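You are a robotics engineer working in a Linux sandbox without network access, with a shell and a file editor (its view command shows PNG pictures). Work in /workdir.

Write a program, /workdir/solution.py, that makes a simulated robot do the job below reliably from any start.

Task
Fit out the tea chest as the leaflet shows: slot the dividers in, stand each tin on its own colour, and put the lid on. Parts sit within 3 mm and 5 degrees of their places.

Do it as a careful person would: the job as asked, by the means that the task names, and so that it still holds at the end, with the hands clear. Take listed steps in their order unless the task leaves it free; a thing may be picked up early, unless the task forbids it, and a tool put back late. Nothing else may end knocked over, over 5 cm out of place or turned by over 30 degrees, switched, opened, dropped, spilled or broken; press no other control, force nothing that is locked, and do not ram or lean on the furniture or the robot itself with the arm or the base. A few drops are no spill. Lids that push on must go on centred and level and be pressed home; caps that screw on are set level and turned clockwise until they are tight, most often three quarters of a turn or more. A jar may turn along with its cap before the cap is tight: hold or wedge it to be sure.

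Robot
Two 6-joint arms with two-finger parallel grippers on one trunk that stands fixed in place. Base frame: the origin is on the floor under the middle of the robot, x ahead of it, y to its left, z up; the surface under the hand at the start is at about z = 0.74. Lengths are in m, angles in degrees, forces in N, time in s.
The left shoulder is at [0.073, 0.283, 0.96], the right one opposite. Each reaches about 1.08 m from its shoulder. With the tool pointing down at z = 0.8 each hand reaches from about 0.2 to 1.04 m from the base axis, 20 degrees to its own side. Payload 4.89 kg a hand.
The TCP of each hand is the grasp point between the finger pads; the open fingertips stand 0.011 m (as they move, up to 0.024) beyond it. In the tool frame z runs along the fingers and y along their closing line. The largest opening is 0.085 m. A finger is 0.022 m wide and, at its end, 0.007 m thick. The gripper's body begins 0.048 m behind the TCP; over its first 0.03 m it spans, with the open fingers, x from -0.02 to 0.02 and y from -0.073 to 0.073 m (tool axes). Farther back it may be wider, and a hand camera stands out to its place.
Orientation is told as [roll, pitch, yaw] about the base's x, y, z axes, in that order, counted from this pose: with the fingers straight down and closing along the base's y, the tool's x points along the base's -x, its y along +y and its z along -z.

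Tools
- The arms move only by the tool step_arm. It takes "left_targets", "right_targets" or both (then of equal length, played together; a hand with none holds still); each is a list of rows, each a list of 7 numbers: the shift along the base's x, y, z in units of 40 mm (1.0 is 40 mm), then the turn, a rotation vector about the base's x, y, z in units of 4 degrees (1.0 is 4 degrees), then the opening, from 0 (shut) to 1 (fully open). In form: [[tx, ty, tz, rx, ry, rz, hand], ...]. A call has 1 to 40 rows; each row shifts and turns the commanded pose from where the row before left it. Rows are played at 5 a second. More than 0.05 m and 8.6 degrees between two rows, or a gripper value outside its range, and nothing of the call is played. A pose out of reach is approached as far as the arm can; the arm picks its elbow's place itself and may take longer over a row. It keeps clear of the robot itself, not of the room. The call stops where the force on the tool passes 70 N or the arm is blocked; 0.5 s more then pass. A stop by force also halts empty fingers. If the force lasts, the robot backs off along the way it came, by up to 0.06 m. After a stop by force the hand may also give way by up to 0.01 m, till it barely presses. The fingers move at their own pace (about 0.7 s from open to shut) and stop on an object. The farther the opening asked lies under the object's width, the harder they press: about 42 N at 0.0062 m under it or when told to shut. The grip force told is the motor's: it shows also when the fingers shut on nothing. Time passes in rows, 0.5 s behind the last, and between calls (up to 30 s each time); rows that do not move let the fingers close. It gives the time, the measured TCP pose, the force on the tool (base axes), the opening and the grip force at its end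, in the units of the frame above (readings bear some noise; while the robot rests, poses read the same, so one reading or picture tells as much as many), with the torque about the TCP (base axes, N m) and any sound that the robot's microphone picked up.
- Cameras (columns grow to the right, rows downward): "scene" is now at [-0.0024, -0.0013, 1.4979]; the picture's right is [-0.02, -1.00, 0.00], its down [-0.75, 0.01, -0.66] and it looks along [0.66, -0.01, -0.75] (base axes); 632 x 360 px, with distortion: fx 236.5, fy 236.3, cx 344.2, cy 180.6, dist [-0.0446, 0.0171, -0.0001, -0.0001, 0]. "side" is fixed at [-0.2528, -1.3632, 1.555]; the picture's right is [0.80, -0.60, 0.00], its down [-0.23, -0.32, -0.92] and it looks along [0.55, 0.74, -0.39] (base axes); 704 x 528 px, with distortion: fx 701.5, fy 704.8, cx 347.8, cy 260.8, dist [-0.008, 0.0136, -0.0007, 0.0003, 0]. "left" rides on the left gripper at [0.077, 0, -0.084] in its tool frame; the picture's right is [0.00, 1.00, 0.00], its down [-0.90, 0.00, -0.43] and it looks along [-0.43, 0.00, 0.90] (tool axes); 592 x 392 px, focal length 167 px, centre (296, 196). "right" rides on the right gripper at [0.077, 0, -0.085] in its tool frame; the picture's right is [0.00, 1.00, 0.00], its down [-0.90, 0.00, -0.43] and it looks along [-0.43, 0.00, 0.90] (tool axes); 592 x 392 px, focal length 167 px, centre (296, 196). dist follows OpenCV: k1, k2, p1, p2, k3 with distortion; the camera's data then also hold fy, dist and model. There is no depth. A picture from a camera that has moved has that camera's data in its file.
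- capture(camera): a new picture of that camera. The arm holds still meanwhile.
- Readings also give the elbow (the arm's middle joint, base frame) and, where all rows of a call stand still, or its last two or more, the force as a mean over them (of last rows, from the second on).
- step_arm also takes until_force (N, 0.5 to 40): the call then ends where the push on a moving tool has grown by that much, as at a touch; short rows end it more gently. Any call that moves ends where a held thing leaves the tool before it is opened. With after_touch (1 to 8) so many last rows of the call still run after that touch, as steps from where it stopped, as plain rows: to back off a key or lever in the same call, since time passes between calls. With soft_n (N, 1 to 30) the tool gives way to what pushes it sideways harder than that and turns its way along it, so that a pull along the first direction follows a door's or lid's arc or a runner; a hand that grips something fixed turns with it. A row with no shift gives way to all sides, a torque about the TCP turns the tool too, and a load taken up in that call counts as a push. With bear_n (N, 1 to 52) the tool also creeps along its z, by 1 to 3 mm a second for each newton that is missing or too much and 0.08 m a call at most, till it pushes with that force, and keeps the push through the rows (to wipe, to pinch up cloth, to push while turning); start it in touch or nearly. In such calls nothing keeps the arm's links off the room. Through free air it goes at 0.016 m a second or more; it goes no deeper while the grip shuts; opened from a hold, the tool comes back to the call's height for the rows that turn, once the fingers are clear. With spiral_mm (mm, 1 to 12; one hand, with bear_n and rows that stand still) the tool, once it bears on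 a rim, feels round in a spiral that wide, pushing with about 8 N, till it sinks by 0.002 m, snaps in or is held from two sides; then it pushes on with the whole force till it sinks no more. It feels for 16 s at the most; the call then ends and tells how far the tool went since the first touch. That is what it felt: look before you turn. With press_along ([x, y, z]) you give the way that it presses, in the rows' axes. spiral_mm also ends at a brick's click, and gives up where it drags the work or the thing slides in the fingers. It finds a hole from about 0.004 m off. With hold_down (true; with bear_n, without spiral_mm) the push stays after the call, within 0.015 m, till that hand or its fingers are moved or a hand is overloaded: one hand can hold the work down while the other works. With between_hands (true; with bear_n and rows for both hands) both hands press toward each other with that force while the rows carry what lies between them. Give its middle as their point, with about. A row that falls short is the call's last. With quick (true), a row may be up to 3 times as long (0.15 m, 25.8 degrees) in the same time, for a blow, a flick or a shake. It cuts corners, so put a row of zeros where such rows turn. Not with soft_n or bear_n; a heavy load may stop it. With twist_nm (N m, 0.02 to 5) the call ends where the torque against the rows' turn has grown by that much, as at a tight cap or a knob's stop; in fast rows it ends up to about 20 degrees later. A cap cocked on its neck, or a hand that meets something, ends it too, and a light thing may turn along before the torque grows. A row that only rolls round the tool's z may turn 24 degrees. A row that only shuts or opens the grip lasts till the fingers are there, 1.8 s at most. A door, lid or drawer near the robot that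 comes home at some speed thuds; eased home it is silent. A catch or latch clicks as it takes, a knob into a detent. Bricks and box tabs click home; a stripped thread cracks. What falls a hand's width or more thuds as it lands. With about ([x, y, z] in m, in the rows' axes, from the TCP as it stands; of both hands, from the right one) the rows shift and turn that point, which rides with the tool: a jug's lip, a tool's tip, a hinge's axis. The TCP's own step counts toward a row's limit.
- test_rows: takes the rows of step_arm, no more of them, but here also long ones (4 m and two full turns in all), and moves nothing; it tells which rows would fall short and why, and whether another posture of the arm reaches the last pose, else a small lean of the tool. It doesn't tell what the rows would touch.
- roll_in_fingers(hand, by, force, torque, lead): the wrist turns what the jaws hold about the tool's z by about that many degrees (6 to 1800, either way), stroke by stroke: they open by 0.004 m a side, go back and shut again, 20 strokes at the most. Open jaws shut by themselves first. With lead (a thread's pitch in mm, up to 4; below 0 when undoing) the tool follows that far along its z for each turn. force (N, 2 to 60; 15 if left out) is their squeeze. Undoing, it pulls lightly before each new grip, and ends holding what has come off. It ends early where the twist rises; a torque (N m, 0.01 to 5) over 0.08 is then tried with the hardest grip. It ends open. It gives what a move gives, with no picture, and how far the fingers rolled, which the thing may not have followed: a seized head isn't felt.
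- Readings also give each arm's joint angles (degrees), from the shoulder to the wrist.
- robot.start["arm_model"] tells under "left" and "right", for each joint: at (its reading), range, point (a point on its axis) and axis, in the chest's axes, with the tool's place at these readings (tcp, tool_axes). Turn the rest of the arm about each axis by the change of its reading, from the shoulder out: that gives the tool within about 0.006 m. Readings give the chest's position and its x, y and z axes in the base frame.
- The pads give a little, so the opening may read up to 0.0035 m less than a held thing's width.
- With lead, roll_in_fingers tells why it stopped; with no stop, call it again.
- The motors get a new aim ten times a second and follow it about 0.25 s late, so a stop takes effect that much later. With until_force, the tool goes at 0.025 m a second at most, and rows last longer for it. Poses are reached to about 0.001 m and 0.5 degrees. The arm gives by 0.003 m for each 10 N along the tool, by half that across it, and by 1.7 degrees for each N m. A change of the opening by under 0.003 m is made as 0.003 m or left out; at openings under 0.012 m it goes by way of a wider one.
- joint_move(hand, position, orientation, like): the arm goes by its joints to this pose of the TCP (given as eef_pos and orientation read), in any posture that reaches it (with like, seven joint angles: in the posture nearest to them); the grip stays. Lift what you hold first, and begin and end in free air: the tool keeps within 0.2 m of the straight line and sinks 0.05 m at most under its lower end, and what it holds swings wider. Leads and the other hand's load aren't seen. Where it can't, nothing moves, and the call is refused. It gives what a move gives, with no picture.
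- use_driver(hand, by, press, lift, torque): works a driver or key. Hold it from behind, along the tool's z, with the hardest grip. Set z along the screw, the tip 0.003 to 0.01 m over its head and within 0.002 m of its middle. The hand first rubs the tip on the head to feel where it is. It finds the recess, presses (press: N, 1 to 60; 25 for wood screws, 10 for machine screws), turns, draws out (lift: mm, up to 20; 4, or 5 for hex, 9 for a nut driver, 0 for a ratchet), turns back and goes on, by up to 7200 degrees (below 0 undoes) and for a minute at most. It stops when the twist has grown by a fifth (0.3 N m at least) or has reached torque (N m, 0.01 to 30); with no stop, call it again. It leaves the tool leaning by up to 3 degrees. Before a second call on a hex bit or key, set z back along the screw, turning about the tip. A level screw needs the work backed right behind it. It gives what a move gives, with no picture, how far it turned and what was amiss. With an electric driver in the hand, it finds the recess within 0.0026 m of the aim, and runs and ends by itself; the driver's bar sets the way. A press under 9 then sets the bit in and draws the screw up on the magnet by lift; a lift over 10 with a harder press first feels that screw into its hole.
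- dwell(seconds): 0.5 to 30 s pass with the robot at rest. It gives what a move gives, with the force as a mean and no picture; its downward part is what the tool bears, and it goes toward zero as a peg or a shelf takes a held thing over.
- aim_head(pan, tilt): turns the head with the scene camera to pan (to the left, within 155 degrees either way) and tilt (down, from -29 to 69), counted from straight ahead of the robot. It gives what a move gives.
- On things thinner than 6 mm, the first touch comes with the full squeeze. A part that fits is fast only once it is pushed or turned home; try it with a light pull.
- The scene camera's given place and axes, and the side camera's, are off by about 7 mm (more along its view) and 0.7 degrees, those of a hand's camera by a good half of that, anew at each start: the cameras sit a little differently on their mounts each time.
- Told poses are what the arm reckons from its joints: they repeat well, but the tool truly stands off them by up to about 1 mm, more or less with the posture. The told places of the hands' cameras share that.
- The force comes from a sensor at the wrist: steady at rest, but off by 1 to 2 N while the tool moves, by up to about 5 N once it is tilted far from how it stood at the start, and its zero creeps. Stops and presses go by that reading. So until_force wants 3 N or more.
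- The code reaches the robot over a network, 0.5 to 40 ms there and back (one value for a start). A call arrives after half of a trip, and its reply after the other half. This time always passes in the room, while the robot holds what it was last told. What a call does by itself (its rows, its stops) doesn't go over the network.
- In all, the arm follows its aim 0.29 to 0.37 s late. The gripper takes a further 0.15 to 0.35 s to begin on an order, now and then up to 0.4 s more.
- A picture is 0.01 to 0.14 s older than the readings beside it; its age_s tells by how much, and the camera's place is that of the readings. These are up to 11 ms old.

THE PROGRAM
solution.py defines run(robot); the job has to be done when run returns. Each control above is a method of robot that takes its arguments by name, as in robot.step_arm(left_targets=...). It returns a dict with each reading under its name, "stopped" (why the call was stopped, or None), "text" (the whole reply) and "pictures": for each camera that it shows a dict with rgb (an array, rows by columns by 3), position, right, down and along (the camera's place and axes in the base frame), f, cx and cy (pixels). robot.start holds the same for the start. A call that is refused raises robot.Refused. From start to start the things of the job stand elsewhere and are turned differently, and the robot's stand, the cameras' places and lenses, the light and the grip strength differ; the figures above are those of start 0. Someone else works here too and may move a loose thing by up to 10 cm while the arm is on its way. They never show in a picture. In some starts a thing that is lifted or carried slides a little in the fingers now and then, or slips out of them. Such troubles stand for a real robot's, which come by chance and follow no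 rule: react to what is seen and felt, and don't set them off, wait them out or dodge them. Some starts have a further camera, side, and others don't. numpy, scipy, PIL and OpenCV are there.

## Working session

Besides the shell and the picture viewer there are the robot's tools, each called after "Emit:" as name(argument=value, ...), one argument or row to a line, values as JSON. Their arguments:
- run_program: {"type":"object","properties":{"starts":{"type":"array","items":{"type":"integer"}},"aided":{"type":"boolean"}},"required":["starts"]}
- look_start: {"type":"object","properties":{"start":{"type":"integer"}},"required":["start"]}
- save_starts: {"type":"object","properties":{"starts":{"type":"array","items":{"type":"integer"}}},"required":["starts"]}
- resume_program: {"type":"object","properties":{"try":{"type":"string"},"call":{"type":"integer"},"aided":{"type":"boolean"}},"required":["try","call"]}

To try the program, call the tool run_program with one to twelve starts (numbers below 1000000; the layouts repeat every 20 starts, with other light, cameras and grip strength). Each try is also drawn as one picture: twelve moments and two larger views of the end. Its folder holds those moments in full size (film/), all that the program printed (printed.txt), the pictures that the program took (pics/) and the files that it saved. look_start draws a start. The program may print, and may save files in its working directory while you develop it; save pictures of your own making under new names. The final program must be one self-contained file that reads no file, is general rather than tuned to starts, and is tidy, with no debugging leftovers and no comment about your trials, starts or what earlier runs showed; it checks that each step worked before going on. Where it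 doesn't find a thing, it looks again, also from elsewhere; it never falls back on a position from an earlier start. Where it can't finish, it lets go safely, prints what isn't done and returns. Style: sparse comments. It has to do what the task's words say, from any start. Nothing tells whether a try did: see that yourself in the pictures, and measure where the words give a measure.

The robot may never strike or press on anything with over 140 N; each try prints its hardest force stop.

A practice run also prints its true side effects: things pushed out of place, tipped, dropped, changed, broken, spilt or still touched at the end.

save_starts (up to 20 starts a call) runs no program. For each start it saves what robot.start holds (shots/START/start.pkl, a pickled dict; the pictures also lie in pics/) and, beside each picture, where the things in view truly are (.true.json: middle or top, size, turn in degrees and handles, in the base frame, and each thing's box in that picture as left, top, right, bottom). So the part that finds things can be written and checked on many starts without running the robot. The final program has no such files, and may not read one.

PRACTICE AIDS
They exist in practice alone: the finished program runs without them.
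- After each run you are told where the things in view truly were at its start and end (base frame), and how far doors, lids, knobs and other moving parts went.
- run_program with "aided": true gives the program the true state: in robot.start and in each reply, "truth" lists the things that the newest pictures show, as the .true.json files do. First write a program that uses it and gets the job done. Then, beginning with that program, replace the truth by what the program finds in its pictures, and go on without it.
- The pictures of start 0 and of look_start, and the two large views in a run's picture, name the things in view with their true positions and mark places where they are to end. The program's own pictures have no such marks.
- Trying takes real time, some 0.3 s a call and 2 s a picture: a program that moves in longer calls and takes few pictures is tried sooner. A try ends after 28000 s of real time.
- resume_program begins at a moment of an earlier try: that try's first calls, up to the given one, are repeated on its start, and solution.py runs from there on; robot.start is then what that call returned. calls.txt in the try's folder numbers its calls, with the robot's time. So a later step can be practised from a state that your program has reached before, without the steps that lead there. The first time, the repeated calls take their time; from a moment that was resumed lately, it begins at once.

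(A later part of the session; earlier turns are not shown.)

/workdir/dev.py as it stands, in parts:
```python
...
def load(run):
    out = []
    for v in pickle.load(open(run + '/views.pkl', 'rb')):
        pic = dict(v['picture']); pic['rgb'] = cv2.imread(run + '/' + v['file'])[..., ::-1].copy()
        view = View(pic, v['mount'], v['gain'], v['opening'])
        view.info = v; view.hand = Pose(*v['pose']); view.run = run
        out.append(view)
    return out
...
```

Emit:
run_program(
  starts=[42,43,44,45,46,47,48,49,50,51],
  aided=true,
)

```text
start 42: the program ran to its end; ended at 795 s after 414 calls; force stops 0; side effects: none; picture: runs/023_start42/film.png
truly, at the start (base frame, m): tea chest middle [0.643, 0.003, 0.761], turned 172.0 degrees; long divider middle [0.679, -0.172, 0.76], turned -4.0 degrees; short divider middle [0.675, -0.228, 0.76], turned -4.0 degrees; long divider middle [0.677, -0.2, 0.76], turned -4.0 degrees; short divider middle [0.673, -0.256, 0.76], turned -4.0 degrees; rooibos tin middle [0.696, 0.206, 0.772], turned -106.0 degrees; ginger tin middle [0.641, 0.372, 0.772], turned -123.0 degrees; camomile tin middle [0.784, 0.272, 0.772], turned -72.0 degrees; mint tin middle [0.619, 0.217, 0.772], turned -89.0 degrees; sencha tin middle [0.794, 0.186, 0.772], turned -88.0 degrees; assam tin middle [0.718, 0.36, 0.772], turned -72.0 degrees; berry tin middle [0.55, 0.264, 0.768], turned 169.0 degrees; rose tin middle [0.796, 0.349, 0.772], turned -89.0 degrees; oolong tin middle [0.682, 0.281, 0.772], turned 157.0 degrees; glazed lid middle [0.665, -0.377, 0.776], turned -94.0 degrees; cream tray middle [0.707, 0.283, 0.747], turned -98.0 degrees
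truly, at the end (base frame, m): tea chest middle [0.643, 0.003, 0.761], turned 172.0 degrees; long divider middle [0.639, -0.026, 0.764], turned -7.0 degrees; short divider middle [0.674, 0.0, 0.764], turned 83.0 degrees; long divider middle [0.647, 0.032, 0.764], turned -7.0 degrees; short divider middle [0.613, 0.007, 0.764], turned 82.0 degrees; rooibos tin middle [0.698, -0.062, 0.776], turned 172.0 degrees; ginger tin middle [0.636, -0.055, 0.776], turned 173.0 degrees; camomile tin middle [0.574, -0.047, 0.776], turned 172.0 degrees; mint tin middle [0.705, -0.006, 0.776], turned 173.0 degrees; sencha tin middle [0.643, 0.003, 0.776], turned 172.0 degrees; assam tin middle [0.581, 0.011, 0.776], turned 173.0 degrees; berry tin middle [0.713, 0.052, 0.776], turned 172.0 degrees; rose tin middle [0.652, 0.06, 0.776], turned 173.0 degrees; oolong tin middle [0.589, 0.069, 0.776], turned 172.0 degrees; glazed lid middle [0.644, 0.002, 0.806], turned -8.0 degrees; black tray middle [0.669, -0.317, 0.747], turned -94.0 degrees
END calls 414 cpu 77

start 43: the program ran to its end; ended at 245 s after 107 calls; force stops 0; side effects: none; picture: runs/023_start43/film.png
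truly, at the start (base frame, m): tea chest middle [0.633, -0.01, 0.761], turned -91.0 degrees; long divider middle [0.624, -0.173, 0.76], turned -5.0 degrees; short divider middle [0.619, -0.229, 0.76], turned -5.0 degrees; long divider middle [0.621, -0.201, 0.76], turned -5.0 degrees; short divider middle [0.616, -0.257, 0.76], turned -5.0 degrees; rooibos tin middle [0.659, 0.177, 0.772], turned -96.0 degrees; ginger tin middle [0.576, 0.331, 0.772], turned -113.0 degrees; camomile tin middle [0.735, 0.257, 0.772], turned -62.0 degrees; mint tin middle [0.565, 0.24, 0.772], turned 108.0 degrees; sencha tin middle [0.727, 0.164, 0.772], turned 17.0 degrees; assam tin middle [0.654, 0.333, 0.772], turned -62.0 degrees; berry tin middle [0.509, 0.143, 0.768], turned 55.0 degrees; rose tin middle [0.732, 0.335, 0.772], turned -79.0 degrees; oolong tin middle [0.657, 0.255, 0.772], turned -113.0 degrees; glazed lid middle [0.606, -0.377, 0.776], turned -95.0 degrees; cream tray middle [0.657, 0.255, 0.747], turned -88.0 degrees
truly, at the end (base frame, m): tea chest middle [0.633, -0.01, 0.761], turned -91.0 degrees; long divider middle [0.614, -0.168, 0.756], turned -3.0 degrees; short divider middle [0.619, -0.229, 0.76], turned -5.0 degrees; long divider middle [0.662, -0.01, 0.764], turned 89.0 degrees; short divider middle [0.616, -0.257, 0.76], turned -5.0 degrees; rooibos tin middle [0.659, 0.177, 0.772], turned -96.0 degrees; ginger tin middle [0.576, 0.331, 0.772], turned -113.0 degrees; camomile tin middle [0.735, 0.257, 0.772], turned -62.0 degrees; mint tin middle [0.565, 0.24, 0.772], turned 108.0 degrees; sencha tin middle [0.727, 0.164, 0.772], turned 17.0 degrees; assam tin middle [0.654, 0.333, 0.772], turned -62.0 degrees; berry tin middle [0.509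, 0.143, 0.768], turned 55.0 degrees; rose tin middle [0.732, 0.335, 0.772], turned -79.0 degrees; oolong tin middle [0.657, 0.255, 0.772], turned -113.0 degrees; glazed lid middle [0.606, -0.377, 0.776], turned -95.0 degrees; black tray middle [0.611, -0.318, 0.747], turned -95.0 degrees
Stopped: no long divider is to be seen. Not in place: a long divider, a short divider, a short divider, the camomile tin, the ginger tin, the rooibos tin, the assam tin, the sencha tin, the mint tin, the oolong tin, the rose tin, the berry tin, the lid.
END calls 107 cpu 82

start 44: the program ran to its end; ended at 716 s after 357 calls; force stops 0; side effects: none; picture: runs/023_start44/film.png
truly, at the start (base frame, m): tea chest middle [0.541, -0.001, 0.761], turned 87.0 degrees; long divider middle [0.538, -0.176, 0.76], turned 8.0 degrees; short divider middle [0.546, -0.231, 0.76], turned 8.0 degrees; long divider middle [0.542, -0.204, 0.76], turned 8.0 degrees; short divider middle [0.549, -0.259, 0.76], turned 8.0 degrees; rooibos tin middle [0.662, 0.176, 0.772], turned -116.0 degrees; ginger tin middle [0.597, 0.347, 0.772], turned -118.0 degrees; camomile tin middle [0.766, 0.267, 0.772], turned -94.0 degrees; mint tin middle [0.59, 0.192, 0.772], turned -84.0 degrees; sencha tin middle [0.746, 0.184, 0.772], turned -118.0 degrees; assam tin middle [0.675, 0.344, 0.772], turned -67.0 degrees; berry tin middle [0.508, 0.253, 0.768], turned 1.0 degrees; rose tin middle [0.753, 0.34, 0.772], turned -84.0 degrees; oolong tin middle [0.671, 0.266, 0.772], turned -118.0 degrees; glazed lid middle [0.566, -0.379, 0.776], turned -82.0 degrees; cream tray middle [0.671, 0.266, 0.747], turned -93.0 degrees
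truly, at the end (base frame, m): tea chest middle [0.541, -0.001, 0.761], turned 87.0 degrees; long divider middle [0.57, -0.002, 0.764], turned 87.0 degrees; short divider middle [0.54, -0.032, 0.764], turned -3.0 degrees; long divider middle [0.513, 0.001, 0.764], turned 87.0 degrees; short divider middle [0.543, 0.03, 0.764], turned -3.0 degrees; rooibos tin middle [0.479, -0.06, 0.776], turned 88.0 degrees; ginger tin middle [0.484, 0.002, 0.776], turned 88.0 degrees; camomile tin middle [0.486, 0.065, 0.776], turned 89.0 degrees; mint tin middle [0.538, -0.063, 0.776], turned 87.0 degrees; sencha tin middle [0.541, 0.001, 0.776], turned 88.0 degrees; assam tin middle [0.545, 0.061, 0.776], turned 87.0 degrees; berry tin middle [0.597, -0.065, 0.776], turned 88.0 degrees; rose tin middle [0.599, -0.005, 0.776], turned 87.0 degrees; oolong tin middle [0.603, 0.059, 0.776], turned 87.0 degrees; glazed lid middle [0.542, 0.0, 0.806], turned -93.0 degrees; black tray middle [0.558, -0.319, 0.747], turned -82.0 degrees
END calls 357 cpu 72

start 45: the program ran to its end; ended at 671 s after 348 calls; force stops 0; side effects: none; picture: runs/023_start45/film.png
truly, at the start (base frame, m): tea chest middle [0.621, 0.028, 0.761], turned -77.0 degrees; long divider middle [0.69, -0.177, 0.76], turned -6.0 degrees; short divider middle [0.685, -0.233, 0.76], turned -6.0 degrees; long divider middle [0.688, -0.205, 0.76], turned -6.0 degrees; short divider middle [0.682, -0.261, 0.76], turned -6.0 degrees; rooibos tin middle [0.509, 0.238, 0.768], turned -103.0 degrees; ginger tin middle [0.579, 0.387, 0.772], turned -115.0 degrees; camomile tin middle [0.735, 0.309, 0.772], turned -64.0 degrees; mint tin middle [0.623, 0.23, 0.772], turned -119.0 degrees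; sencha tin middle [0.734, 0.231, 0.772], turned -115.0 degrees; assam tin middle [0.657, 0.387, 0.772], turned -64.0 degrees; berry tin middle [0.579, 0.309, 0.772], turned -98.0 degrees; rose tin middle [0.735, 0.387, 0.772], turned -81.0 degrees; oolong tin middle [0.657, 0.309, 0.772], turned -115.0 degrees; glazed lid middle [0.67, -0.381, 0.776], turned -96.0 degrees; cream tray middle [0.657, 0.309, 0.747], turned -90.0 degrees
truly, at the end (base frame, m): tea chest middle [0.621, 0.028, 0.761], turned -77.0 degrees; long divider middle [0.594, 0.021, 0.764], turned -77.0 degrees; short divider middle [0.615, 0.058, 0.764], turned 13.0 degrees; long divider middle [0.65, 0.035, 0.764], turned -77.0 degrees; short divider middle [0.629, -0.002, 0.764], turned 13.0 degrees; rooibos tin middle [0.664, 0.102, 0.776], turned -76.0 degrees; ginger tin middle [0.677, 0.042, 0.776], turned -77.0 degrees; camomile tin middle [0.693, -0.019, 0.776], turned -76.0 degrees; mint tin middle [0.607, 0.09, 0.776], turned -76.0 degrees; sencha tin middle [0.622, 0.029, 0.776], turned -77.0 degrees; assam tin middle [0.637, -0.031, 0.776], turned -77.0 degrees; berry tin middle [0.551, 0.075, 0.776], turned -76.0 degrees; rose tin middle [0.565, 0.016, 0.776], turned -76.0 degrees; oolong tin middle [0.58, -0.046, 0.776], turned -76.0 degrees; glazed lid middle [0.622, 0.029, 0.806], turned -76.0 degrees; cream tray middle [0.657, 0.309, 0.747], turned -90.0 degrees
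END calls 348 cpu 73

start 46: the program ran to its end; ended at 737 s after 373 calls; force stops 0; side effects: none; picture: runs/023_start46/film.png
truly, at the start (base frame, m): tea chest middle [0.636, -0.001, 0.761], turned -84.0 degrees; long divider middle [0.661, -0.172, 0.76], turned 2.0 degrees; short divider middle [0.662, -0.228, 0.76], turned 2.0 degrees; long divider middle [0.662, -0.2, 0.76], turned 2.0 degrees; short divider middle [0.663, -0.256, 0.76], turned 2.0 degrees; rooibos tin middle [0.618, 0.224, 0.772], turned -91.0 degrees; ginger tin middle [0.52, 0.368, 0.772], turned -108.0 degrees; camomile tin middle [0.685, 0.311, 0.772], turned -57.0 degrees; mint tin middle [0.54, 0.214, 0.772], turned -74.0 degrees; sencha tin middle [0.688, 0.211, 0.772], turned -42.0 degrees; assam tin middle [0.598, 0.378, 0.772], turned -57.0 degrees; berry tin middle [0.53, 0.291, 0.772], turned -91.0 degrees; rose tin middle [0.675, 0.388, 0.772], turned -74.0 degrees; oolong tin middle [0.608, 0.301, 0.772], turned -108.0 degrees; glazed lid middle [0.667, -0.377, 0.776], turned -88.0 degrees; black tray middle [0.665, -0.317, 0.747], turned -88.0 degrees
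truly, at the end (base frame, m): tea chest middle [0.636, -0.001, 0.761], turned -84.0 degrees; long divider middle [0.665, 0.002, 0.764], turned -84.0 degrees; short divider middle [0.633, 0.03, 0.764], turned 6.0 degrees; long divider middle [0.608, -0.004, 0.764], turned -84.0 degrees; short divider middle [0.64, -0.032, 0.764], turned 6.0 degrees; rooibos tin middle [0.688, 0.067, 0.776], turned -84.0 degrees; ginger tin middle [0.694, 0.005, 0.776], turned -84.0 degrees; camomile tin middle [0.701, -0.058, 0.776], turned -84.0 degrees; mint tin middle [0.631, 0.061, 0.776], turned -83.0 degrees; sencha tin middle [0.637, -0.001, 0.776], turned -84.0 degrees; assam tin middle [0.643, -0.063, 0.776], turned -83.0 degrees; berry tin middle [0.572, 0.055, 0.776], turned -84.0 degrees; rose tin middle [0.58, -0.008, 0.776], turned -83.0 degrees; oolong tin middle [0.585, -0.069, 0.776], turned -82.0 degrees; glazed lid middle [0.637, -0.001, 0.806], turned -84.0 degrees; cream tray middle [0.608, 0.301, 0.747], turned -83.0 degrees
END calls 373 cpu 79

start 47: the program ran to its end; ended at 756 s after 392 calls; force stops 0; side effects: none; picture: runs/023_start47/film.png
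truly, at the start (base frame, m): tea chest middle [0.685, 0.091, 0.761], turned -89.0 degrees; long divider middle [0.715, -0.072, 0.76], turned -2.0 degrees; short divider middle [0.714, -0.128, 0.76], turned -2.0 degrees; long divider middle [0.714, -0.1, 0.76], turned -2.0 degrees; short divider middle [0.713, -0.156, 0.76], turned -2.0 degrees; rooibos tin middle [0.732, 0.281, 0.772], turned -94.0 degrees; ginger tin middle [0.643, 0.43, 0.772], turned -111.0 degrees; camomile tin middle [0.804, 0.364, 0.772], turned -60.0 degrees; mint tin middle [0.655, 0.275, 0.772], turned -77.0 degrees; sencha tin middle [0.81, 0.287, 0.772], turned -111.0 degrees; assam tin middle [0.721, 0.436, 0.772], turned -60.0 degrees; berry tin middle [0.649, 0.353, 0.772], turned -94.0 degrees; rose tin middle [0.799, 0.442, 0.772], turned -77.0 degrees; oolong tin middle [0.727, 0.358, 0.772], turned -111.0 degrees; glazed lid middle [0.709, -0.277, 0.776], turned -92.0 degrees; cream tray middle [0.727, 0.358, 0.747], turned -86.0 degrees
truly, at the end (base frame, m): tea chest middle [0.685, 0.092, 0.761], turned -89.0 degrees; long divider middle [0.656, 0.091, 0.764], turned -89.0 degrees; short divider middle [0.686, 0.061, 0.764], turned 1.0 degrees; long divider middle [0.715, 0.092, 0.764], turned -89.0 degrees; short divider middle [0.685, 0.123, 0.764], turned 1.0 degrees; rooibos tin middle [0.743, 0.155, 0.776], turned -90.0 degrees; ginger tin middle [0.745, 0.092, 0.776], turned -89.0 degrees; camomile tin middle [0.744, 0.03, 0.776], turned -89.0 degrees; mint tin middle [0.685, 0.154, 0.776], turned -89.0 degrees; sencha tin middle [0.685, 0.091, 0.776], turned -90.0 degrees; assam tin middle [0.686, 0.03, 0.776], turned -89.0 degrees; berry tin middle [0.628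, 0.153, 0.776], turned -89.0 degrees; rose tin middle [0.628, 0.091, 0.776], turned -89.0 degrees; oolong tin middle [0.629, 0.029, 0.776], turned -90.0 degrees; glazed lid middle [0.686, 0.091, 0.806], turned -89.0 degrees; cream tray middle [0.727, 0.358, 0.747], turned -86.0 degrees
END calls 392 cpu 69

start 48: the program ran to its end; ended at 776 s after 408 calls; force stops 0; side effects: none; picture: runs/023_start48/film.png
truly, at the start (base frame, m): tea chest middle [0.645, 0.034, 0.761], turned -96.0 degrees; long divider middle [0.574, -0.126, 0.76], turned 0.0 degrees; short divider middle [0.574, -0.182, 0.76], turned 0.0 degrees; long divider middle [0.574, -0.154, 0.76], turned 0.0 degrees; short divider middle [0.574, -0.21, 0.76], turned 0.0 degrees; rooibos tin middle [0.679, 0.226, 0.772], turned -72.0 degrees; ginger tin middle [0.575, 0.386, 0.772], turned -104.0 degrees; camomile tin middle [0.743, 0.339, 0.772], turned -53.0 degrees; mint tin middle [0.604, 0.233, 0.772], turned -70.0 degrees; sencha tin middle [0.757, 0.262, 0.772], turned -104.0 degrees; assam tin middle [0.651, 0.401, 0.772], turned -53.0 degrees; berry tin middle [0.568, 0.31, 0.772], turned 30.0 degrees; rose tin middle [0.728, 0.415, 0.772], turned -70.0 degrees; oolong tin middle [0.666, 0.324, 0.772], turned -104.0 degrees; glazed lid middle [0.575, -0.331, 0.776], turned -90.0 degrees; cream tray middle [0.666, 0.324, 0.747], turned -79.0 degrees
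truly, at the end (base frame, m): tea chest middle [0.645, 0.034, 0.761], turned -96.0 degrees; long divider middle [0.674, 0.031, 0.764], turned 84.0 degrees; short divider middle [0.649, 0.065, 0.764], turned -6.0 degrees; long divider middle [0.616, 0.037, 0.764], turned 84.0 degrees; short divider middle [0.642, 0.003, 0.764], turned -6.0 degrees; rooibos tin middle [0.709, 0.089, 0.776], turned -96.0 degrees; ginger tin middle [0.703, 0.026, 0.776], turned -96.0 degrees; camomile tin middle [0.697, -0.033, 0.776], turned -96.0 degrees; mint tin middle [0.652, 0.095, 0.776], turned -96.0 degrees; sencha tin middle [0.645, 0.033, 0.776], turned -96.0 degrees; assam tin middle [0.638, -0.028, 0.776], turned -96.0 degrees; berry tin middle [0.595, 0.101, 0.776], turned -97.0 degrees; rose tin middle [0.588, 0.04, 0.776], turned -96.0 degrees; oolong tin middle [0.581, -0.022, 0.776], turned -97.0 degrees; glazed lid middle [0.646, 0.034, 0.806], turned -96.0 degrees; black tray middle [0.574, -0.271, 0.747], turned -90.0 degrees
END calls 408 cpu 91

start 49: the program ran to its end; ended at 706 s after 365 calls; force stops 0; side effects: none; picture: runs/023_start49/film.png
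truly, at the start (base frame, m): tea chest middle [0.655, 0.007, 0.761], turned -96.0 degrees; long divider middle [0.634, -0.168, 0.76], turned 0.0 degrees; short divider middle [0.633, -0.224, 0.76], turned 0.0 degrees; long divider middle [0.634, -0.196, 0.76], turned 0.0 degrees; short divider middle [0.633, -0.252, 0.76], turned 0.0 degrees; rooibos tin middle [0.688, 0.206, 0.772], turned -94.0 degrees; ginger tin middle [0.599, 0.356, 0.772], turned -111.0 degrees; camomile tin middle [0.778, 0.287, 0.772], turned -121.0 degrees; mint tin middle [0.59, 0.187, 0.772], turned -44.0 degrees; sencha tin middle [0.766, 0.212, 0.772], turned -111.0 degrees; assam tin middle [0.677, 0.362, 0.772], turned -60.0 degrees; berry tin middle [0.604, 0.278, 0.772], turned -94.0 degrees; rose tin middle [0.754, 0.367, 0.772], turned -77.0 degrees; oolong tin middle [0.682, 0.284, 0.772], turned -111.0 degrees; glazed lid middle [0.632, -0.373, 0.776], turned -90.0 degrees; cream tray middle [0.682, 0.284, 0.747], turned -86.0 degrees
truly, at the end (base frame, m): tea chest middle [0.654, 0.007, 0.761], turned -96.0 degrees; long divider middle [0.683, 0.004, 0.764], turned 84.0 degrees; short divider middle [0.657, 0.038, 0.764], turned -6.0 degrees; long divider middle [0.625, 0.01, 0.764], turned 84.0 degrees; short divider middle [0.651, -0.024, 0.764], turned -6.0 degrees; rooibos tin middle [0.719, 0.062, 0.776], turned -96.0 degrees; ginger tin middle [0.712, 0.001, 0.776], turned -97.0 degrees; camomile tin middle [0.705, -0.061, 0.776], turned -96.0 degrees; mint tin middle [0.662, 0.068, 0.776], turned -96.0 degrees; sencha tin middle [0.655, 0.007, 0.776], turned -96.0 degrees; assam tin middle [0.647, -0.055, 0.776], turned -97.0 degrees; berry tin middle [0.604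, 0.075, 0.776], turned -96.0 degrees; rose tin middle [0.597, 0.013, 0.776], turned -97.0 degrees; oolong tin middle [0.591, -0.048, 0.776], turned -96.0 degrees; glazed lid middle [0.655, 0.007, 0.806], turned -96.0 degrees; black tray middle [0.633, -0.313, 0.747], turned -90.0 degrees
END calls 365 cpu 77

start 50: the program ran to its end; ended at 811 s after 421 calls; force stops 0; side effects: none; picture: runs/023_start50/film.png
truly, at the start (base frame, m): tea chest middle [0.653, 0.104, 0.761], turned -93.0 degrees; long divider middle [0.712, -0.076, 0.76], turned 2.0 degrees; short divider middle [0.713, -0.132, 0.76], turned 2.0 degrees; long divider middle [0.713, -0.104, 0.76], turned 2.0 degrees; short divider middle [0.714, -0.16, 0.76], turned 2.0 degrees; rooibos tin middle [0.673, 0.284, 0.772], turned 157.0 degrees; ginger tin middle [0.572, 0.45, 0.772], turned -109.0 degrees; camomile tin middle [0.735, 0.388, 0.772], turned -58.0 degrees; mint tin middle [0.587, 0.295, 0.772], turned -75.0 degrees; sencha tin middle [0.743, 0.31, 0.772], turned -109.0 degrees; assam tin middle [0.65, 0.458, 0.772], turned -58.0 degrees; berry tin middle [0.58, 0.373, 0.772], turned -92.0 degrees; rose tin middle [0.728, 0.465, 0.772], turned -75.0 degrees; oolong tin middle [0.658, 0.38, 0.772], turned -109.0 degrees; glazed lid middle [0.717, -0.281, 0.776], turned -88.0 degrees; cream tray middle [0.658, 0.38, 0.747], turned -84.0 degrees
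truly, at the end (base frame, m): tea chest middle [0.653, 0.104, 0.761], turned -93.0 degrees; long divider middle [0.682, 0.103, 0.764], turned 87.0 degrees; short divider middle [0.655, 0.135, 0.764], turned -3.0 degrees; long divider middle [0.624, 0.106, 0.764], turned 87.0 degrees; short divider middle [0.652, 0.073, 0.764], turned -3.0 degrees; rooibos tin middle [0.714, 0.163, 0.776], turned -93.0 degrees; ginger tin middle [0.712, 0.1, 0.776], turned -93.0 degrees; camomile tin middle [0.709, 0.038, 0.776], turned -93.0 degrees; mint tin middle [0.656, 0.167, 0.776], turned -94.0 degrees; sencha tin middle [0.654, 0.104, 0.776], turned -92.0 degrees; assam tin middle [0.649, 0.042, 0.776], turned -93.0 degrees; berry tin middle [0.599, 0.168, 0.776], turned -94.0 degrees; rose tin middle [0.596, 0.107, 0.776], turned -93.0 degrees; oolong tin middle [0.592, 0.045, 0.776], turned -94.0 degrees; glazed lid middle [0.654, 0.104, 0.806], turned -93.0 degrees; cream tray middle [0.658, 0.38, 0.747], turned -84.0 degrees
END calls 421 cpu 89

start 51: the program ran to its end; ended at 699 s after 353 calls; force stops 0; side effects: none; picture: runs/023_start51/film.png
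truly, at the start (base frame, m): tea chest middle [0.517, 0.108, 0.761], turned -102.0 degrees; long divider middle [0.639, -0.092, 0.76], turned -7.0 degrees; short divider middle [0.632, -0.148, 0.76], turned -7.0 degrees; long divider middle [0.636, -0.12, 0.76], turned -7.0 degrees; short divider middle [0.629, -0.175, 0.76], turned -7.0 degrees; rooibos tin middle [0.603, 0.302, 0.772], turned -100.0 degrees; ginger tin middle [0.528, 0.469, 0.772], turned -116.0 degrees; camomile tin middle [0.698, 0.388, 0.772], turned 18.0 degrees; mint tin middle [0.504, 0.305, 0.772], turned -31.0 degrees; sencha tin middle [0.67, 0.294, 0.772], turned -168.0 degrees; assam tin middle [0.606, 0.467, 0.772], turned -65.0 degrees; berry tin middle [0.526, 0.391, 0.772], turned -99.0 degrees; rose tin middle [0.684, 0.465, 0.772], turned -82.0 degrees; oolong tin middle [0.604, 0.389, 0.772], turned -116.0 degrees; glazed lid middle [0.614, -0.295, 0.776], turned -97.0 degrees; cream tray middle [0.604, 0.389, 0.747], turned -91.0 degrees
truly, at the end (base frame, m): tea chest middle [0.517, 0.108, 0.761], turned -102.0 degrees; long divider middle [0.546, 0.102, 0.764], turned 78.0 degrees; short divider middle [0.511, 0.077, 0.764], turned -12.0 degrees; long divider middle [0.489, 0.114, 0.764], turned 78.0 degrees; short divider middle [0.524, 0.138, 0.764], turned -12.0 degrees; rooibos tin middle [0.587, 0.156, 0.776], turned -101.0 degrees; ginger tin middle [0.574, 0.096, 0.776], turned -102.0 degrees; camomile tin middle [0.561, 0.036, 0.776], turned -102.0 degrees; mint tin middle [0.532, 0.169, 0.776], turned -101.0 degrees; sencha tin middle [0.517, 0.108, 0.776], turned -102.0 degrees; assam tin middle [0.505, 0.047, 0.776], turned -103.0 degrees; berry tin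 middle [0.474, 0.18, 0.776], turned -101.0 degrees; rose tin middle [0.461, 0.119, 0.776], turned -101.0 degrees; oolong tin middle [0.448, 0.059, 0.776], turned -101.0 degrees; glazed lid middle [0.519, 0.109, 0.806], turned -102.0 degrees; cream tray middle [0.604, 0.389, 0.747], turned -91.0 degrees
END calls 353 cpu 69
```

```bash
cd /workdir && python3 dig.py runs/023_* 2>&1 | cut -c1-260
```

```text
== runs/023_start42
   [219 428s] short of home -0.0017
   slide at 266 ('sencha tin', array([ -0.5,   0.5, -32.1]), 0.0) -> ('sencha tin', array([ -0.4,   0.5, -37.8]), 0.0)
   [271 526s] short of home 0.005
   [411 790s] NOTE knob -0.0007
      412 r 2r [0.6439, 0.001, 0.8936] [0.0, -0.2, 0.2] w 0.0042 0.0 F [0.3, 0.9, -0.5] [-0.16, 0.04, -0.02] stopped in row 2 (right hand): the held thing left the tool; the commanded pose is now the measured one ERR 0.0 0.0 0.0 0.0 0.0 0.0
   checks cam:3.9/0 cam:0.4/-1 gin:2.1/-1 gin:0.4/0 roo:1.1/0 ass:2.6/-1 ass:0.8/0 sen:0.7/-1 min:0.3/0 ool:2.6/1 ool:0.7/-1 ros:1.3/0 ber:3.0/0 ber:0.9/0 lid:1.0/-0
   true 1.3/0 1.2/1 2.0/0 0.9/1 0.0/0 0.7/1 0.7/0 1.0/1 0.6/0
== runs/023_start43
   slide at 60 ('long divider', array([ -0.1,  -0.1, -19.9]), 0.0) -> ('long divider', array([ -1.1,  -0.4, -37.2]), 1.0)
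      61 r 18r [0.5836, -0.0896, 0.8359] [-0.2, 0.0, 42.1] w 0.0 34.8 F [-0.1, 0.1, 0.4] [-0.02, -0.03, 0.0] stopped in row 10 (right hand): the held thing left the tool; the commanded pose is now the measured one
   [61 126s] SETBACK a part slipped out of the right hand
   [73 153s] SETBACK no long divider is to be seen
   [83 180s] SETBACK no long divider is to be seen
   [94 211s] SETBACK no long divider is to be seen
   [104 238s] SETBACK no long divider is to be seen
   checks 
== runs/023_start44
   slide at 349 ('glazed lid', array([  0.4,  -0.2, -37.6]), 0.0) -> ('glazed lid', array([ -1. ,   0.4, -34.7]), 0.0)
   [349 701s] short of home -0.0027
   [355 712s] NOTE knob 0.0003
   checks cam:1.2/1 gin:0.7/4 gin:0.4/0 roo:1.4/0 ass:0.4/0 sen:1.2/0 min:0.9/0 ool:1.0/0 ros:1.3/0 ber:0.6/1 lid:0.8/0
   true 1.1/2 0.9/1 0.8/1 0.8/0 2.0/1 0.3/0 1.4/0 1.0/0 1.6/1
== runs/023_start45
   [32 66s] SETBACK the long divider isn't where it was seen
   [346 666s] NOTE knob -0.0003
   checks cam:0.4/0 gin:1.2/-0 roo:1.2/0 ass:1.3/0 sen:0.1/0 min:0.6/0 ool:1.4/0 ros:1.1/0 ber:0.7/0 lid:0.5/0
   true 1.6/1 1.1/0 0.7/1 2.5/0 1.4/0 1.6/1 1.7/1 1.2/1 0.6/1
== runs/023_start46
   slide at 272 ('oolong tin', array([  1.4,  -0.6, -33.5]), 0.0) -> ('oolong tin', array([  0.9,  -0.7, -45.3]), 1.0)
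   [280 554s] short of home 0.0116
   [369 730s] NOTE knob -0.0001
   checks cam:0.9/0 gin:1.1/0 roo:0.2/-0 ass:1.0/1 sen:0.2/0 min:0.9/1 ool:1.3/2 ros:1.1/6 ros:1.2/1 ber:0.9/0 lid:0.6/-0
   true 1.6/0 0.3/0 0.8/0 0.6/1 1.0/0 1.5/1 0.3/2 1.9/1 0.4/0
== runs/023_start47
      165 l 30r [0.6448, 0.4253, 0.8798] [0.1, -0.4, 10.0] w 0.0168 1.4 F [0.0, 0.4, 0.5] [-0.07, 0.02, -0.02] stopped in row 6 (left hand): the held thing left the tool; the commanded pose is now the measured one
   [165 338s] SETBACK a part slipped out of the left hand
   slide at 331 ('rose tin', array([ -1.2,   0.5, -33.1]), 0.0) -> ('rose tin', array([ -1.1,   0.3, -35.8]), 0.0)
   slide at 334 ('rose tin', array([ -1.2,   0.2, -35.5]), 0.0) -> ('rose tin', array([ -1.4,   0.3, -39.1]), 0.0)
   [336 643s] short of home 0.0057
   [389 749s] NOTE knob 0.0
   checks cam:0.6/-0 gin:1.2/-0 roo:1.7/1 roo:0.7/-0 ass:0.5/1 sen:0.6/-0 min:1.0/-0 ool:2.2/-0 ool:0.3/-0 ros:1.0/-0 ber:1.5/-0 lid:0.4/-0
   true 1.0/0 2.2/0 1.1/-1 0.1/0 1.0/-1 1.1/0 0.9/-1 1.0/0 2.1/0
== runs/023_start48
   [348 658s] short of home 0.0113
   [352 662s] SETBACK the lid doesn't sit home
   [406 771s] NOTE knob -0.0004
   checks cam:1.4/0 gin:1.2/0 roo:0.7/0 ass:0.4/0 sen:1.0/0 min:0.4/0 ool:0.5/0 ros:0.8/0 ber:0.9/-1 lid:0.6/-4 lid:0.7/-5 lid:0.6/-0
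   true 1.1/0 2.0/0 0.6/0 0.6/0 1.0/0 0.8/0 0.4/-1 0.7/0 1.4/-1
== runs/023_start49
   slide at 357 ('glazed lid', array([ -0.7,   0.1, -37.5]), 0.0) -> ('glazed lid', array([ -0.8,  -0.3, -34.2]), 0.0)
   [357 690s] short of home -0.0019
   [363 702s] NOTE knob 0.0
   checks cam:0.8/-0 gin:0.5/-0 roo:0.6/-0 ass:0.3/-0 sen:0.6/-0 min:1.0/-0 ool:1.7/-0 ool:0.5/0 ros:1.0/-0 ber:1.4/-1 lid:0.2/-0
   true 0.3/0 0.3/-1 1.0/0 0.6/-1 1.0/0 1.7/0 1.3/0 0.7/-1 1.2/0
== runs/023_start50
      237 l 21r [0.7432, 0.3095, 0.869] [-0.1, -0.1, 15.2] w 0.0248 2.2 F [-0.3, 0.1, -0.9] [-0.01, -0.03, 0.01] stopped in row 5 (left hand): the held thing left the tool; the commanded pose is now the measured one
   [237 455s] SETBACK a part slipped out of the left hand
      251 l 21r [0.6863, 0.1751, 0.8809] [-0.2, -0.2, 24.1] w 0.0 7.1 F [-0.9, 0.3, 0.3] [-0.05, -0.13, 0.04] stopped in row 15 (left hand): the held thing left the tool; the commanded pose is now the measured one
   [251 479s] SETBACK a part slipped out of the left hand
   [265 505s] NOTE blot <734.0 244.0 763.2 | 0.0 0.0 0.0>
   [270 517s] NOTE room <380.0 120.0 741.2 | 0.0 0.0 0.0> 0.092
   [280 529s] NOTE fallen <724.9 235.1 768.2 | -3.6 0.0 -74.5> 0.8591 43.8131 1.5354
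   [280 529s] NOTE turn <725.2 241.3 781.8 | -93.6 -24.5 -0.0> <380.0 108.6 778.8 | -90.0 50.0 0.0> 0.044 0.0125 147.5349
   slide at 413 ('glazed lid', array([ -1.1,   0.3, -37.5]), 0.0) -> ('glazed lid', array([ -0.7,   0. , -35. ]), 0.0)
   [413 794s] short of home -0.0018
   [419 805s] NOTE knob -0.0004
   checks cam:1.2/-0 gin:1.5/-0 roo:1.0/-0 ass:0.9/4 ass:0.6/-0 sen:0.7/1 min:0.2/-0 ool:0.9/-0 ros:0.4/-0 ber:1.3/-1 lid:0.4/0
   true 1.7/0 1.4/0 0.2/0 0.8/0 1.0/1 1.1/-1 0.2/-1 0.9/0 1.2/-1
== runs/023_start51
   [349 691s] NOTE knob -0.0005
   checks cam:0.9/0 gin:0.7/0 roo:0.3/1 ass:0.5/0 sen:1.8/-1 sen:0.7/0 min:0.8/1 ool:0.6/1 ros:0.5/1 ber:0.5/1 lid:0.9/-0
   true 0.7/0 0.3/0 0.7/1 1.0/-1 0.0/0 2.1/1 0.7/1 1.3/1 1.1/1
```

```bash
cd /workdir && grep -n "" runs/023_start43/log.txt | sed -n '/^[0-9]*:   5[4-9] /,/^[0-9]*:   66 /p' | cut -c1-260; ls runs/023_start43 | head -40; cat mont.py ov.py dev.py drops.py
```

```text
71:   55 r 9r [0.6265, -0.1739, 0.8186] [0.1, 0.0, -5.0] w 0.014 0.1 F [-0.3, -0.2, 0.6] [0.01, -0.03, 0.01] ERR -0.1 -0.4 -0.7 -0.1 0.0 0.1
72:[56 116s] divider <624.7 -173.1 744.3 | -5.1 0.0 0.0> 0.9 0.2347
73:[56 116s] gap -0.1003
74:   57 r 3r [0.6248, -0.1729, 0.8139] [0.1, 0.0, -5.0] w 0.014 0.0 F [-0.1, -0.2, 0.8] [0.06, -0.03, 0.01] ERR 0.1 0.2 -0.4 0.1 0.0 0.1
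75:   58 r 10r [0.6241, -0.1729, 0.7799] [0.1, 0.0, -5.0] w 0.014 0.0 F [-0.4, 0.2, 0.6] [-0.04, -0.08, 0.02] ERR -0.6 0.2 -0.4 0.1 0.0 0.1
76:   59 r 3r [0.6241, -0.1729, 0.7799] [0.1, 0.0, -5.0] w 0.0041 39.1 F [-0.6, 0.4, 0.8] [-0.06, -0.11, 0.01] ERR -0.6 0.2 -0.4 0.1 0.0 0.1
77:        HELD ('long divider', <-0.1 -0.1 -19.9 | 0.0 0.0 -0.1>, 'tilt', 0)
78:   60 r 3r [0.6241, -0.1728, 0.8002] [0.1, 0.0, -5.0] w 0.0041 38.9 F [-0.5, 0.2, 0.0] [-0.04, -0.08, 0.01] ERR -0.6 0.3 -0.1 0.1 0.0 0.1
79:      TRUTH long divider ([0.623, -0.173, 0.763], -5.0, 1)
80:        HELD ('long divider', <-1.1 -0.4 -37.2 | 0.0 0.0 -0.1>, 'tilt', 1)
81:   61 r 18r [0.5836, -0.0896, 0.8359] [-0.2, 0.0, 42.1] w 0.0 34.8 F [-0.1, 0.1, 0.4] [-0.02, -0.03, 0.0] stopped in row 10 (right hand): the held thing left the tool; the commanded pose is now the measured one
82:      TRUTH long divider ([0.614, -0.168, 0.756], -3.0, 90)
83:[61 126s] SETBACK a part slipped out of the right hand
84:   62 r 3r [0.5837, -0.0896, 0.8358] [-0.2, -0.1, 42.1] w 0.01 0.0 F [-0.1, -0.2, 0.4] [0.01, -0.04, -0.01] ERR 0.1 0.0 -0.1 0.0 -0.1 0.0
85:   63 r 3r [0.5836, -0.0896, 0.8802] [-0.2, -0.1, 42.1] w 0.01 0.1 F [-0.1, 0.3, -0.3] [-0.03, -0.01, 0.0] ERR 0.0 0.0 -0.1 0.0 -0.1 0.0
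86:   64 r 4r [0.5835, -0.0895, 0.9401] [0.0, 0.0, 42.1] w 0.0848 0.0 F [-0.7, -0.2, 0.4] [0.02, -0.09, -0.02] ERR -0.1 0.1 -0.2 0.0 0.0 0.2
87:   66 r 8r [0.6071, -0.2601, 0.9361] [0.0, 0.0, -0.1] w 0.0848 0.0 F [-0.7, -0.1, 0.6] [-0.01, -0.1, -0.01] ERR 0.1 -0.3 -0.2 -0.1 0.0 0.0
calls.txt
film
film.png
log.txt
pics
printed.txt
solution.py
views.pkl
w004_l.png
w006_l.png
w008_l.png
w011_l.png
w013_l.png
w015_l.png
w018_r.png
w020_r.png
w023_r.png
w025_r.png
w027_r.png
w030_r.png
w032_r.png
w039_r.png
w043_r.png
w051_r.png
w054_r.png
w056_r.png
w065_r.png
w067_r.png
w069_r.png
w071_r.png
w073_r.png
w076_r.png
w079_r.png
w081_r.png
w083_r.png
w086_r.png
w090_r.png
w092_r.png
w094_r.png
w097_r.png
import sys,cv2,numpy as np
# mont.py out cols scale rot files...
out,cols,sc,rot=sys.argv[1],int(sys.argv[2]),float(sys.argv[3]),int(sys.argv[4])
ims=[]
for f in sys.argv[5:]:
    im=cv2.imread(f)
    if rot: im=im[::-1,::-1].copy()
    im=cv2.resize(im,None,fx=sc,fy=sc,interpolation=cv2.INTER_CUBIC if sc>1 else cv2.INTER_AREA)
    cv2.putText(im,f.split('/')[-1][:-4],(5,20),0,.6,(0,255,255),1)
    ims.append(im)
H=max(i.shape[0] for i in ims);W=max(i.shape[1] for i in ims)
ims=[cv2.copyMakeBorder(i,0,H-i.shape[0],0,W-i.shape[1],0) for i in ims]
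while len(ims)%cols: ims.append(np.zeros_like(ims[0]))
cv2.imwrite(out,np.vstack([np.hstack(ims[i:i+cols]) for i in range(0,len(ims),cols)]))
from dev import *
def overlay(v,edges,pose,boxes=(),reach=2.5,S=2,gain=1.3):
    im=cv2.resize(np.clip(v.rgb*gain,0,255).astype(np.uint8),None,fx=S,fy=S,interpolation=cv2.INTER_CUBIC)[...,::-1].copy()
    e=edges[v.sees(pose.world(edges[:,:3]),boxes)]
    for p in v.project(pose.world(e[:,:3])): cv2.circle(im,tuple(np.round((p+.5)*S-.5).astype(int)),1,(0,0,255),-1)
    s=Sighting(v,edges,pose,reach,boxes)
    if s.expected and len(s.edges):
      ok=np.abs(s.misses(pose))<.8
      for p in v.project(pose.world(s.edges[ok,:3])): cv2.circle(im,tuple(np.round((p+.5)*S-.5).astype(int)),1,(0,255,0),-1)
    return im
def grid(ims,cols):
    while len(ims)%cols: ims.append(0*ims[0])
    return np.vstack([np.hstack(ims[i:i+cols]) for i in range(0,len(ims),cols)])
import glob, pickle, cv2, numpy as np, sys, json
G = {}
src = ''.join(open(f).read() for f in sorted(glob.glob('/workdir/src/[a-y]_*.py')))
exec(compile(src, 'sol', 'exec'), globals())
np.set_printoptions(precision=4, suppress=True, linewidth=200)
Pose.__repr__ = lambda p: "<%.1f %.1f %.1f | %.1f %.1f %.1f>" % (*(p.place * 1000), *p.values[3:])
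def log(*a): pass
def load(run):
    out = []
    for v in pickle.load(open(run + '/views.pkl', 'rb')):
        pic = dict(v['picture']); pic['rgb'] = cv2.imread(run + '/' + v['file'])[..., ::-1].copy()
        view = View(pic, v['mount'], v['gain'], v['opening'])
        view.info = v; view.hand = Pose(*v['pose']); view.run = run
        out.append(view)
    return out
def truths(view, name):
    return [Pose(*t['centre'][:2], t['foot_top_z'][0], t['yaw']) for t in view.info['truth'] or [] if name in t['name']]
def ray(view, u, v):
    p = view.picture
    xy = np.array([(u - p['cx'] + .5) / p['f'], (v - p['cy'] + .5) / p.get('fy', p['f'])]); x0 = xy.copy()
    if p.get('dist') is not None:
        for _ in range(20):
            r2 = (xy ** 2).sum(); xy = x0 / (1 + p['dist'][0] * r2 + p['dist'][1] * r2 ** 2)
    return np.r_[xy, 1] @ view.axes
def onz(view, u, v, z):
    d = ray(view, u, v); return view.eye + d * (z - view.eye[2]) / d[2]
def start(s): return pickle.load(open(f'/workdir/shots/{s}/start.pkl', 'rb'))
def run_names(vs):
  cal=[v for v in vs if v.info['tag'][0]=='calib' and v.info['side']=='left']
  later=[v for v in vs if v.info['tag'][0].startswith('tin')]
  for v in cal: v.remount(later[0].info['mount'])
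  chest=fit_pose(cal[:5],chest_model(),truths(cal[0],'tea chest')[0],('x','y','z','yaw'))[0]
  return read_patches(cal[:5],chest)
import re,sys
for run in sys.argv[1:]:
    L=open(run+'/log.txt').read().split('\n'); print('==',run)
    for i,l in enumerate(L):
        if 'drop planned' in l:
            m=re.search(r"\((.*)\) (\S+)$",l); name='divider' if 'divider' in l else 'lid' if 'close' in l else re.search(r"'stand_tin', '(\w+)'",l).group(1)
            out=[]; gone=False
            for x in L[i+1:i+60]:
                if 'drop planned' in x: break
                if 'TRUTH' in x and name in x: out.append(x.strip()[6:])
                if 'SETBACK' in x and 'slipped' not in x: break
                if re.search(r'\] (search div|tin \w+ \w+ <.*\d$)',x) and out: break
            print('  ',name,round(float(m.group(2)),1),out[-1] if out else 'same place')
```

```bash
cd /workdir && python3 mont.py v/m.png 2 1.5 0 runs/023_start43/w065_r.png runs/023_start43/w067_r.png runs/023_start43/w069_r.png runs/023_start43/w054_r.png; ls runs/022_start1 | grep w | tail -6; cat start0/pics/000_scene.json | head -30; ls shots/0/pics; python3 -c "
import json
for t in json.load(open('shots/0/pics/000_scene.true.json')) if isinstance(json.load(open('shots/0/pics/000_scene.true.json')),list) else json.load(open('shots/0/pics/000_scene.true.json')).get('things'): print(t)
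" | cut -c1-330
```

```text
w041_r.png
w043_r.png
w045_r.png
w047_r.png
w049_r.png
w051_r.png
{"position": [-0.0024, -0.0013, 1.4979], "right": [-0.0158, -0.9999, 0.0], "down": [-0.75, 0.0118, -0.6614], "along": [0.6613, -0.0104, -0.7501], "f": 236.5, "cx": 344.2, "cy": 180.6, "fy": 236.3, "dist": [-0.0446, 0.0171, -0.0001, -0.0001, 0], "model": "radial", "age_s": 0.095}000_left.json
000_left.png
000_left.true.json
000_right.json
000_right.png
000_right.true.json
000_scene.json
000_scene.png
000_scene.true.json
000_side.json
000_side.png
000_side.true.json
{'name': 'tea chest', 'centre': [0.613, -0.015, 0.761], 'size': [0.21, 0.198, 0.043], 'yaw': -172.0, 'tilt': 0, 'foot_top_z': [0.74, 0.783], 'box': [316, 162, 373, 211]}
{'name': 'long divider', 'centre': [0.672, -0.173, 0.76], 'size': [0.189, 0.004, 0.032], 'yaw': 0.0, 'tilt': 0, 'foot_top_z': [0.744, 0.776], 'box': [377, 156, 384, 193]}
{'name': 'short divider', 'centre': [0.673, -0.229, 0.76], 'size': [0.177, 0.004, 0.032], 'yaw': 0.0, 'tilt': 0, 'foot_top_z': [0.744, 0.776], 'box': [389, 157, 397, 192]}
{'name': 'long divider', 'centre': [0.673, -0.201, 0.76], 'size': [0.189, 0.004, 0.032], 'yaw': 0.0, 'tilt': 0, 'foot_top_z': [0.744, 0.776], 'box': [382, 156, 391, 193]}
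{'name': 'short divider', 'centre': [0.673, -0.257, 0.76], 'size': [0.177, 0.004, 0.032], 'yaw': 0.0, 'tilt': 0, 'foot_top_z': [0.744, 0.776], 'box': [395, 157, 404, 192]}
{'name': 'rooibos tin', 'centre': [0.675, 0.246, 0.772], 'size': [0.044, 0.044, 0.056], 'yaw': -106.0, 'tilt': 0, 'foot_top_z': [0.744, 0.8], 'box': [274, 164, 287, 180]}
{'name': 'ginger tin', 'centre': [0.587, 0.337, 0.772], 'size': [0.044, 0.044, 0.056], 'yaw': -108.0, 'tilt': 0, 'foot_top_z': [0.744, 0.8], 'box': [247, 180, 262, 196]}
{'name': 'camomile tin', 'centre': [0.751, 0.278, 0.772], 'size': [0.044, 0.044, 0.056], 'yaw': -57.0, 'tilt': 0, 'foot_top_z': [0.744, 0.8], 'box': [269, 152, 283, 167]}
{'name': 'mint tin', 'centre': [0.606, 0.182, 0.772], 'size': [0.044, 0.044, 0.056], 'yaw': -74.0, 'tilt': 0, 'foot_top_z': [0.744, 0.8], 'box': [288, 176, 300, 193]}
{'name': 'sencha tin', 'centre': [0.761, 0.201, 0.772], 'size': [0.044, 0.044, 0.056], 'yaw': -108.0, 'tilt': 0, 'foot_top_z': [0.744, 0.8], 'box': [288, 150, 300, 166]}
{'name': 'assam tin', 'centre': [0.664, 0.346, 0.772], 'size': [0.044, 0.044, 0.056], 'yaw': -57.0, 'tilt': 0, 'foot_top_z': [0.744, 0.8], 'box': [249, 166, 263, 182]}
{'name': 'berry tin', 'centre': [0.508, 0.182, 0.768], 'size': [0.044, 0.044, 0.056], 'yaw': -42.0, 'tilt': 0, 'foot_top_z': [0.74, 0.796], 'box': [283, 196, 298, 214]}
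{'name': 'rose tin', 'centre': [0.742, 0.356, 0.772], 'size': [0.044, 0.044, 0.056], 'yaw': -74.0, 'tilt': 0, 'foot_top_z': [0.744, 0.8], 'box': [251, 153, 265, 168]}
{'name': 'oolong tin', 'centre': [0.575, 0.258, 0.772], 'size': [0.044, 0.044, 0.056], 'yaw': -16.0, 'tilt': 0, 'foot_top_z': [0.744, 0.8], 'box': [267, 181, 281, 198]}
{'name': 'glazed lid', 'centre': [0.674, -0.378, 0.776], 'size': [0.21, 0.198, 0.064], 'yaw': -90.0, 'tilt': 0, 'foot_top_z': [0.744, 0.808], 'box': [398, 153, 460, 194]}
{'name': 'cream tray', 'centre': [0.674, 0.269, 0.747], 'size': [0.25, 0.25, 0.014], 'yaw': -83.0, 'tilt': 0, 'foot_top_z': [0.74, 0.754], 'box': [243, 153, 307, 203]}
```

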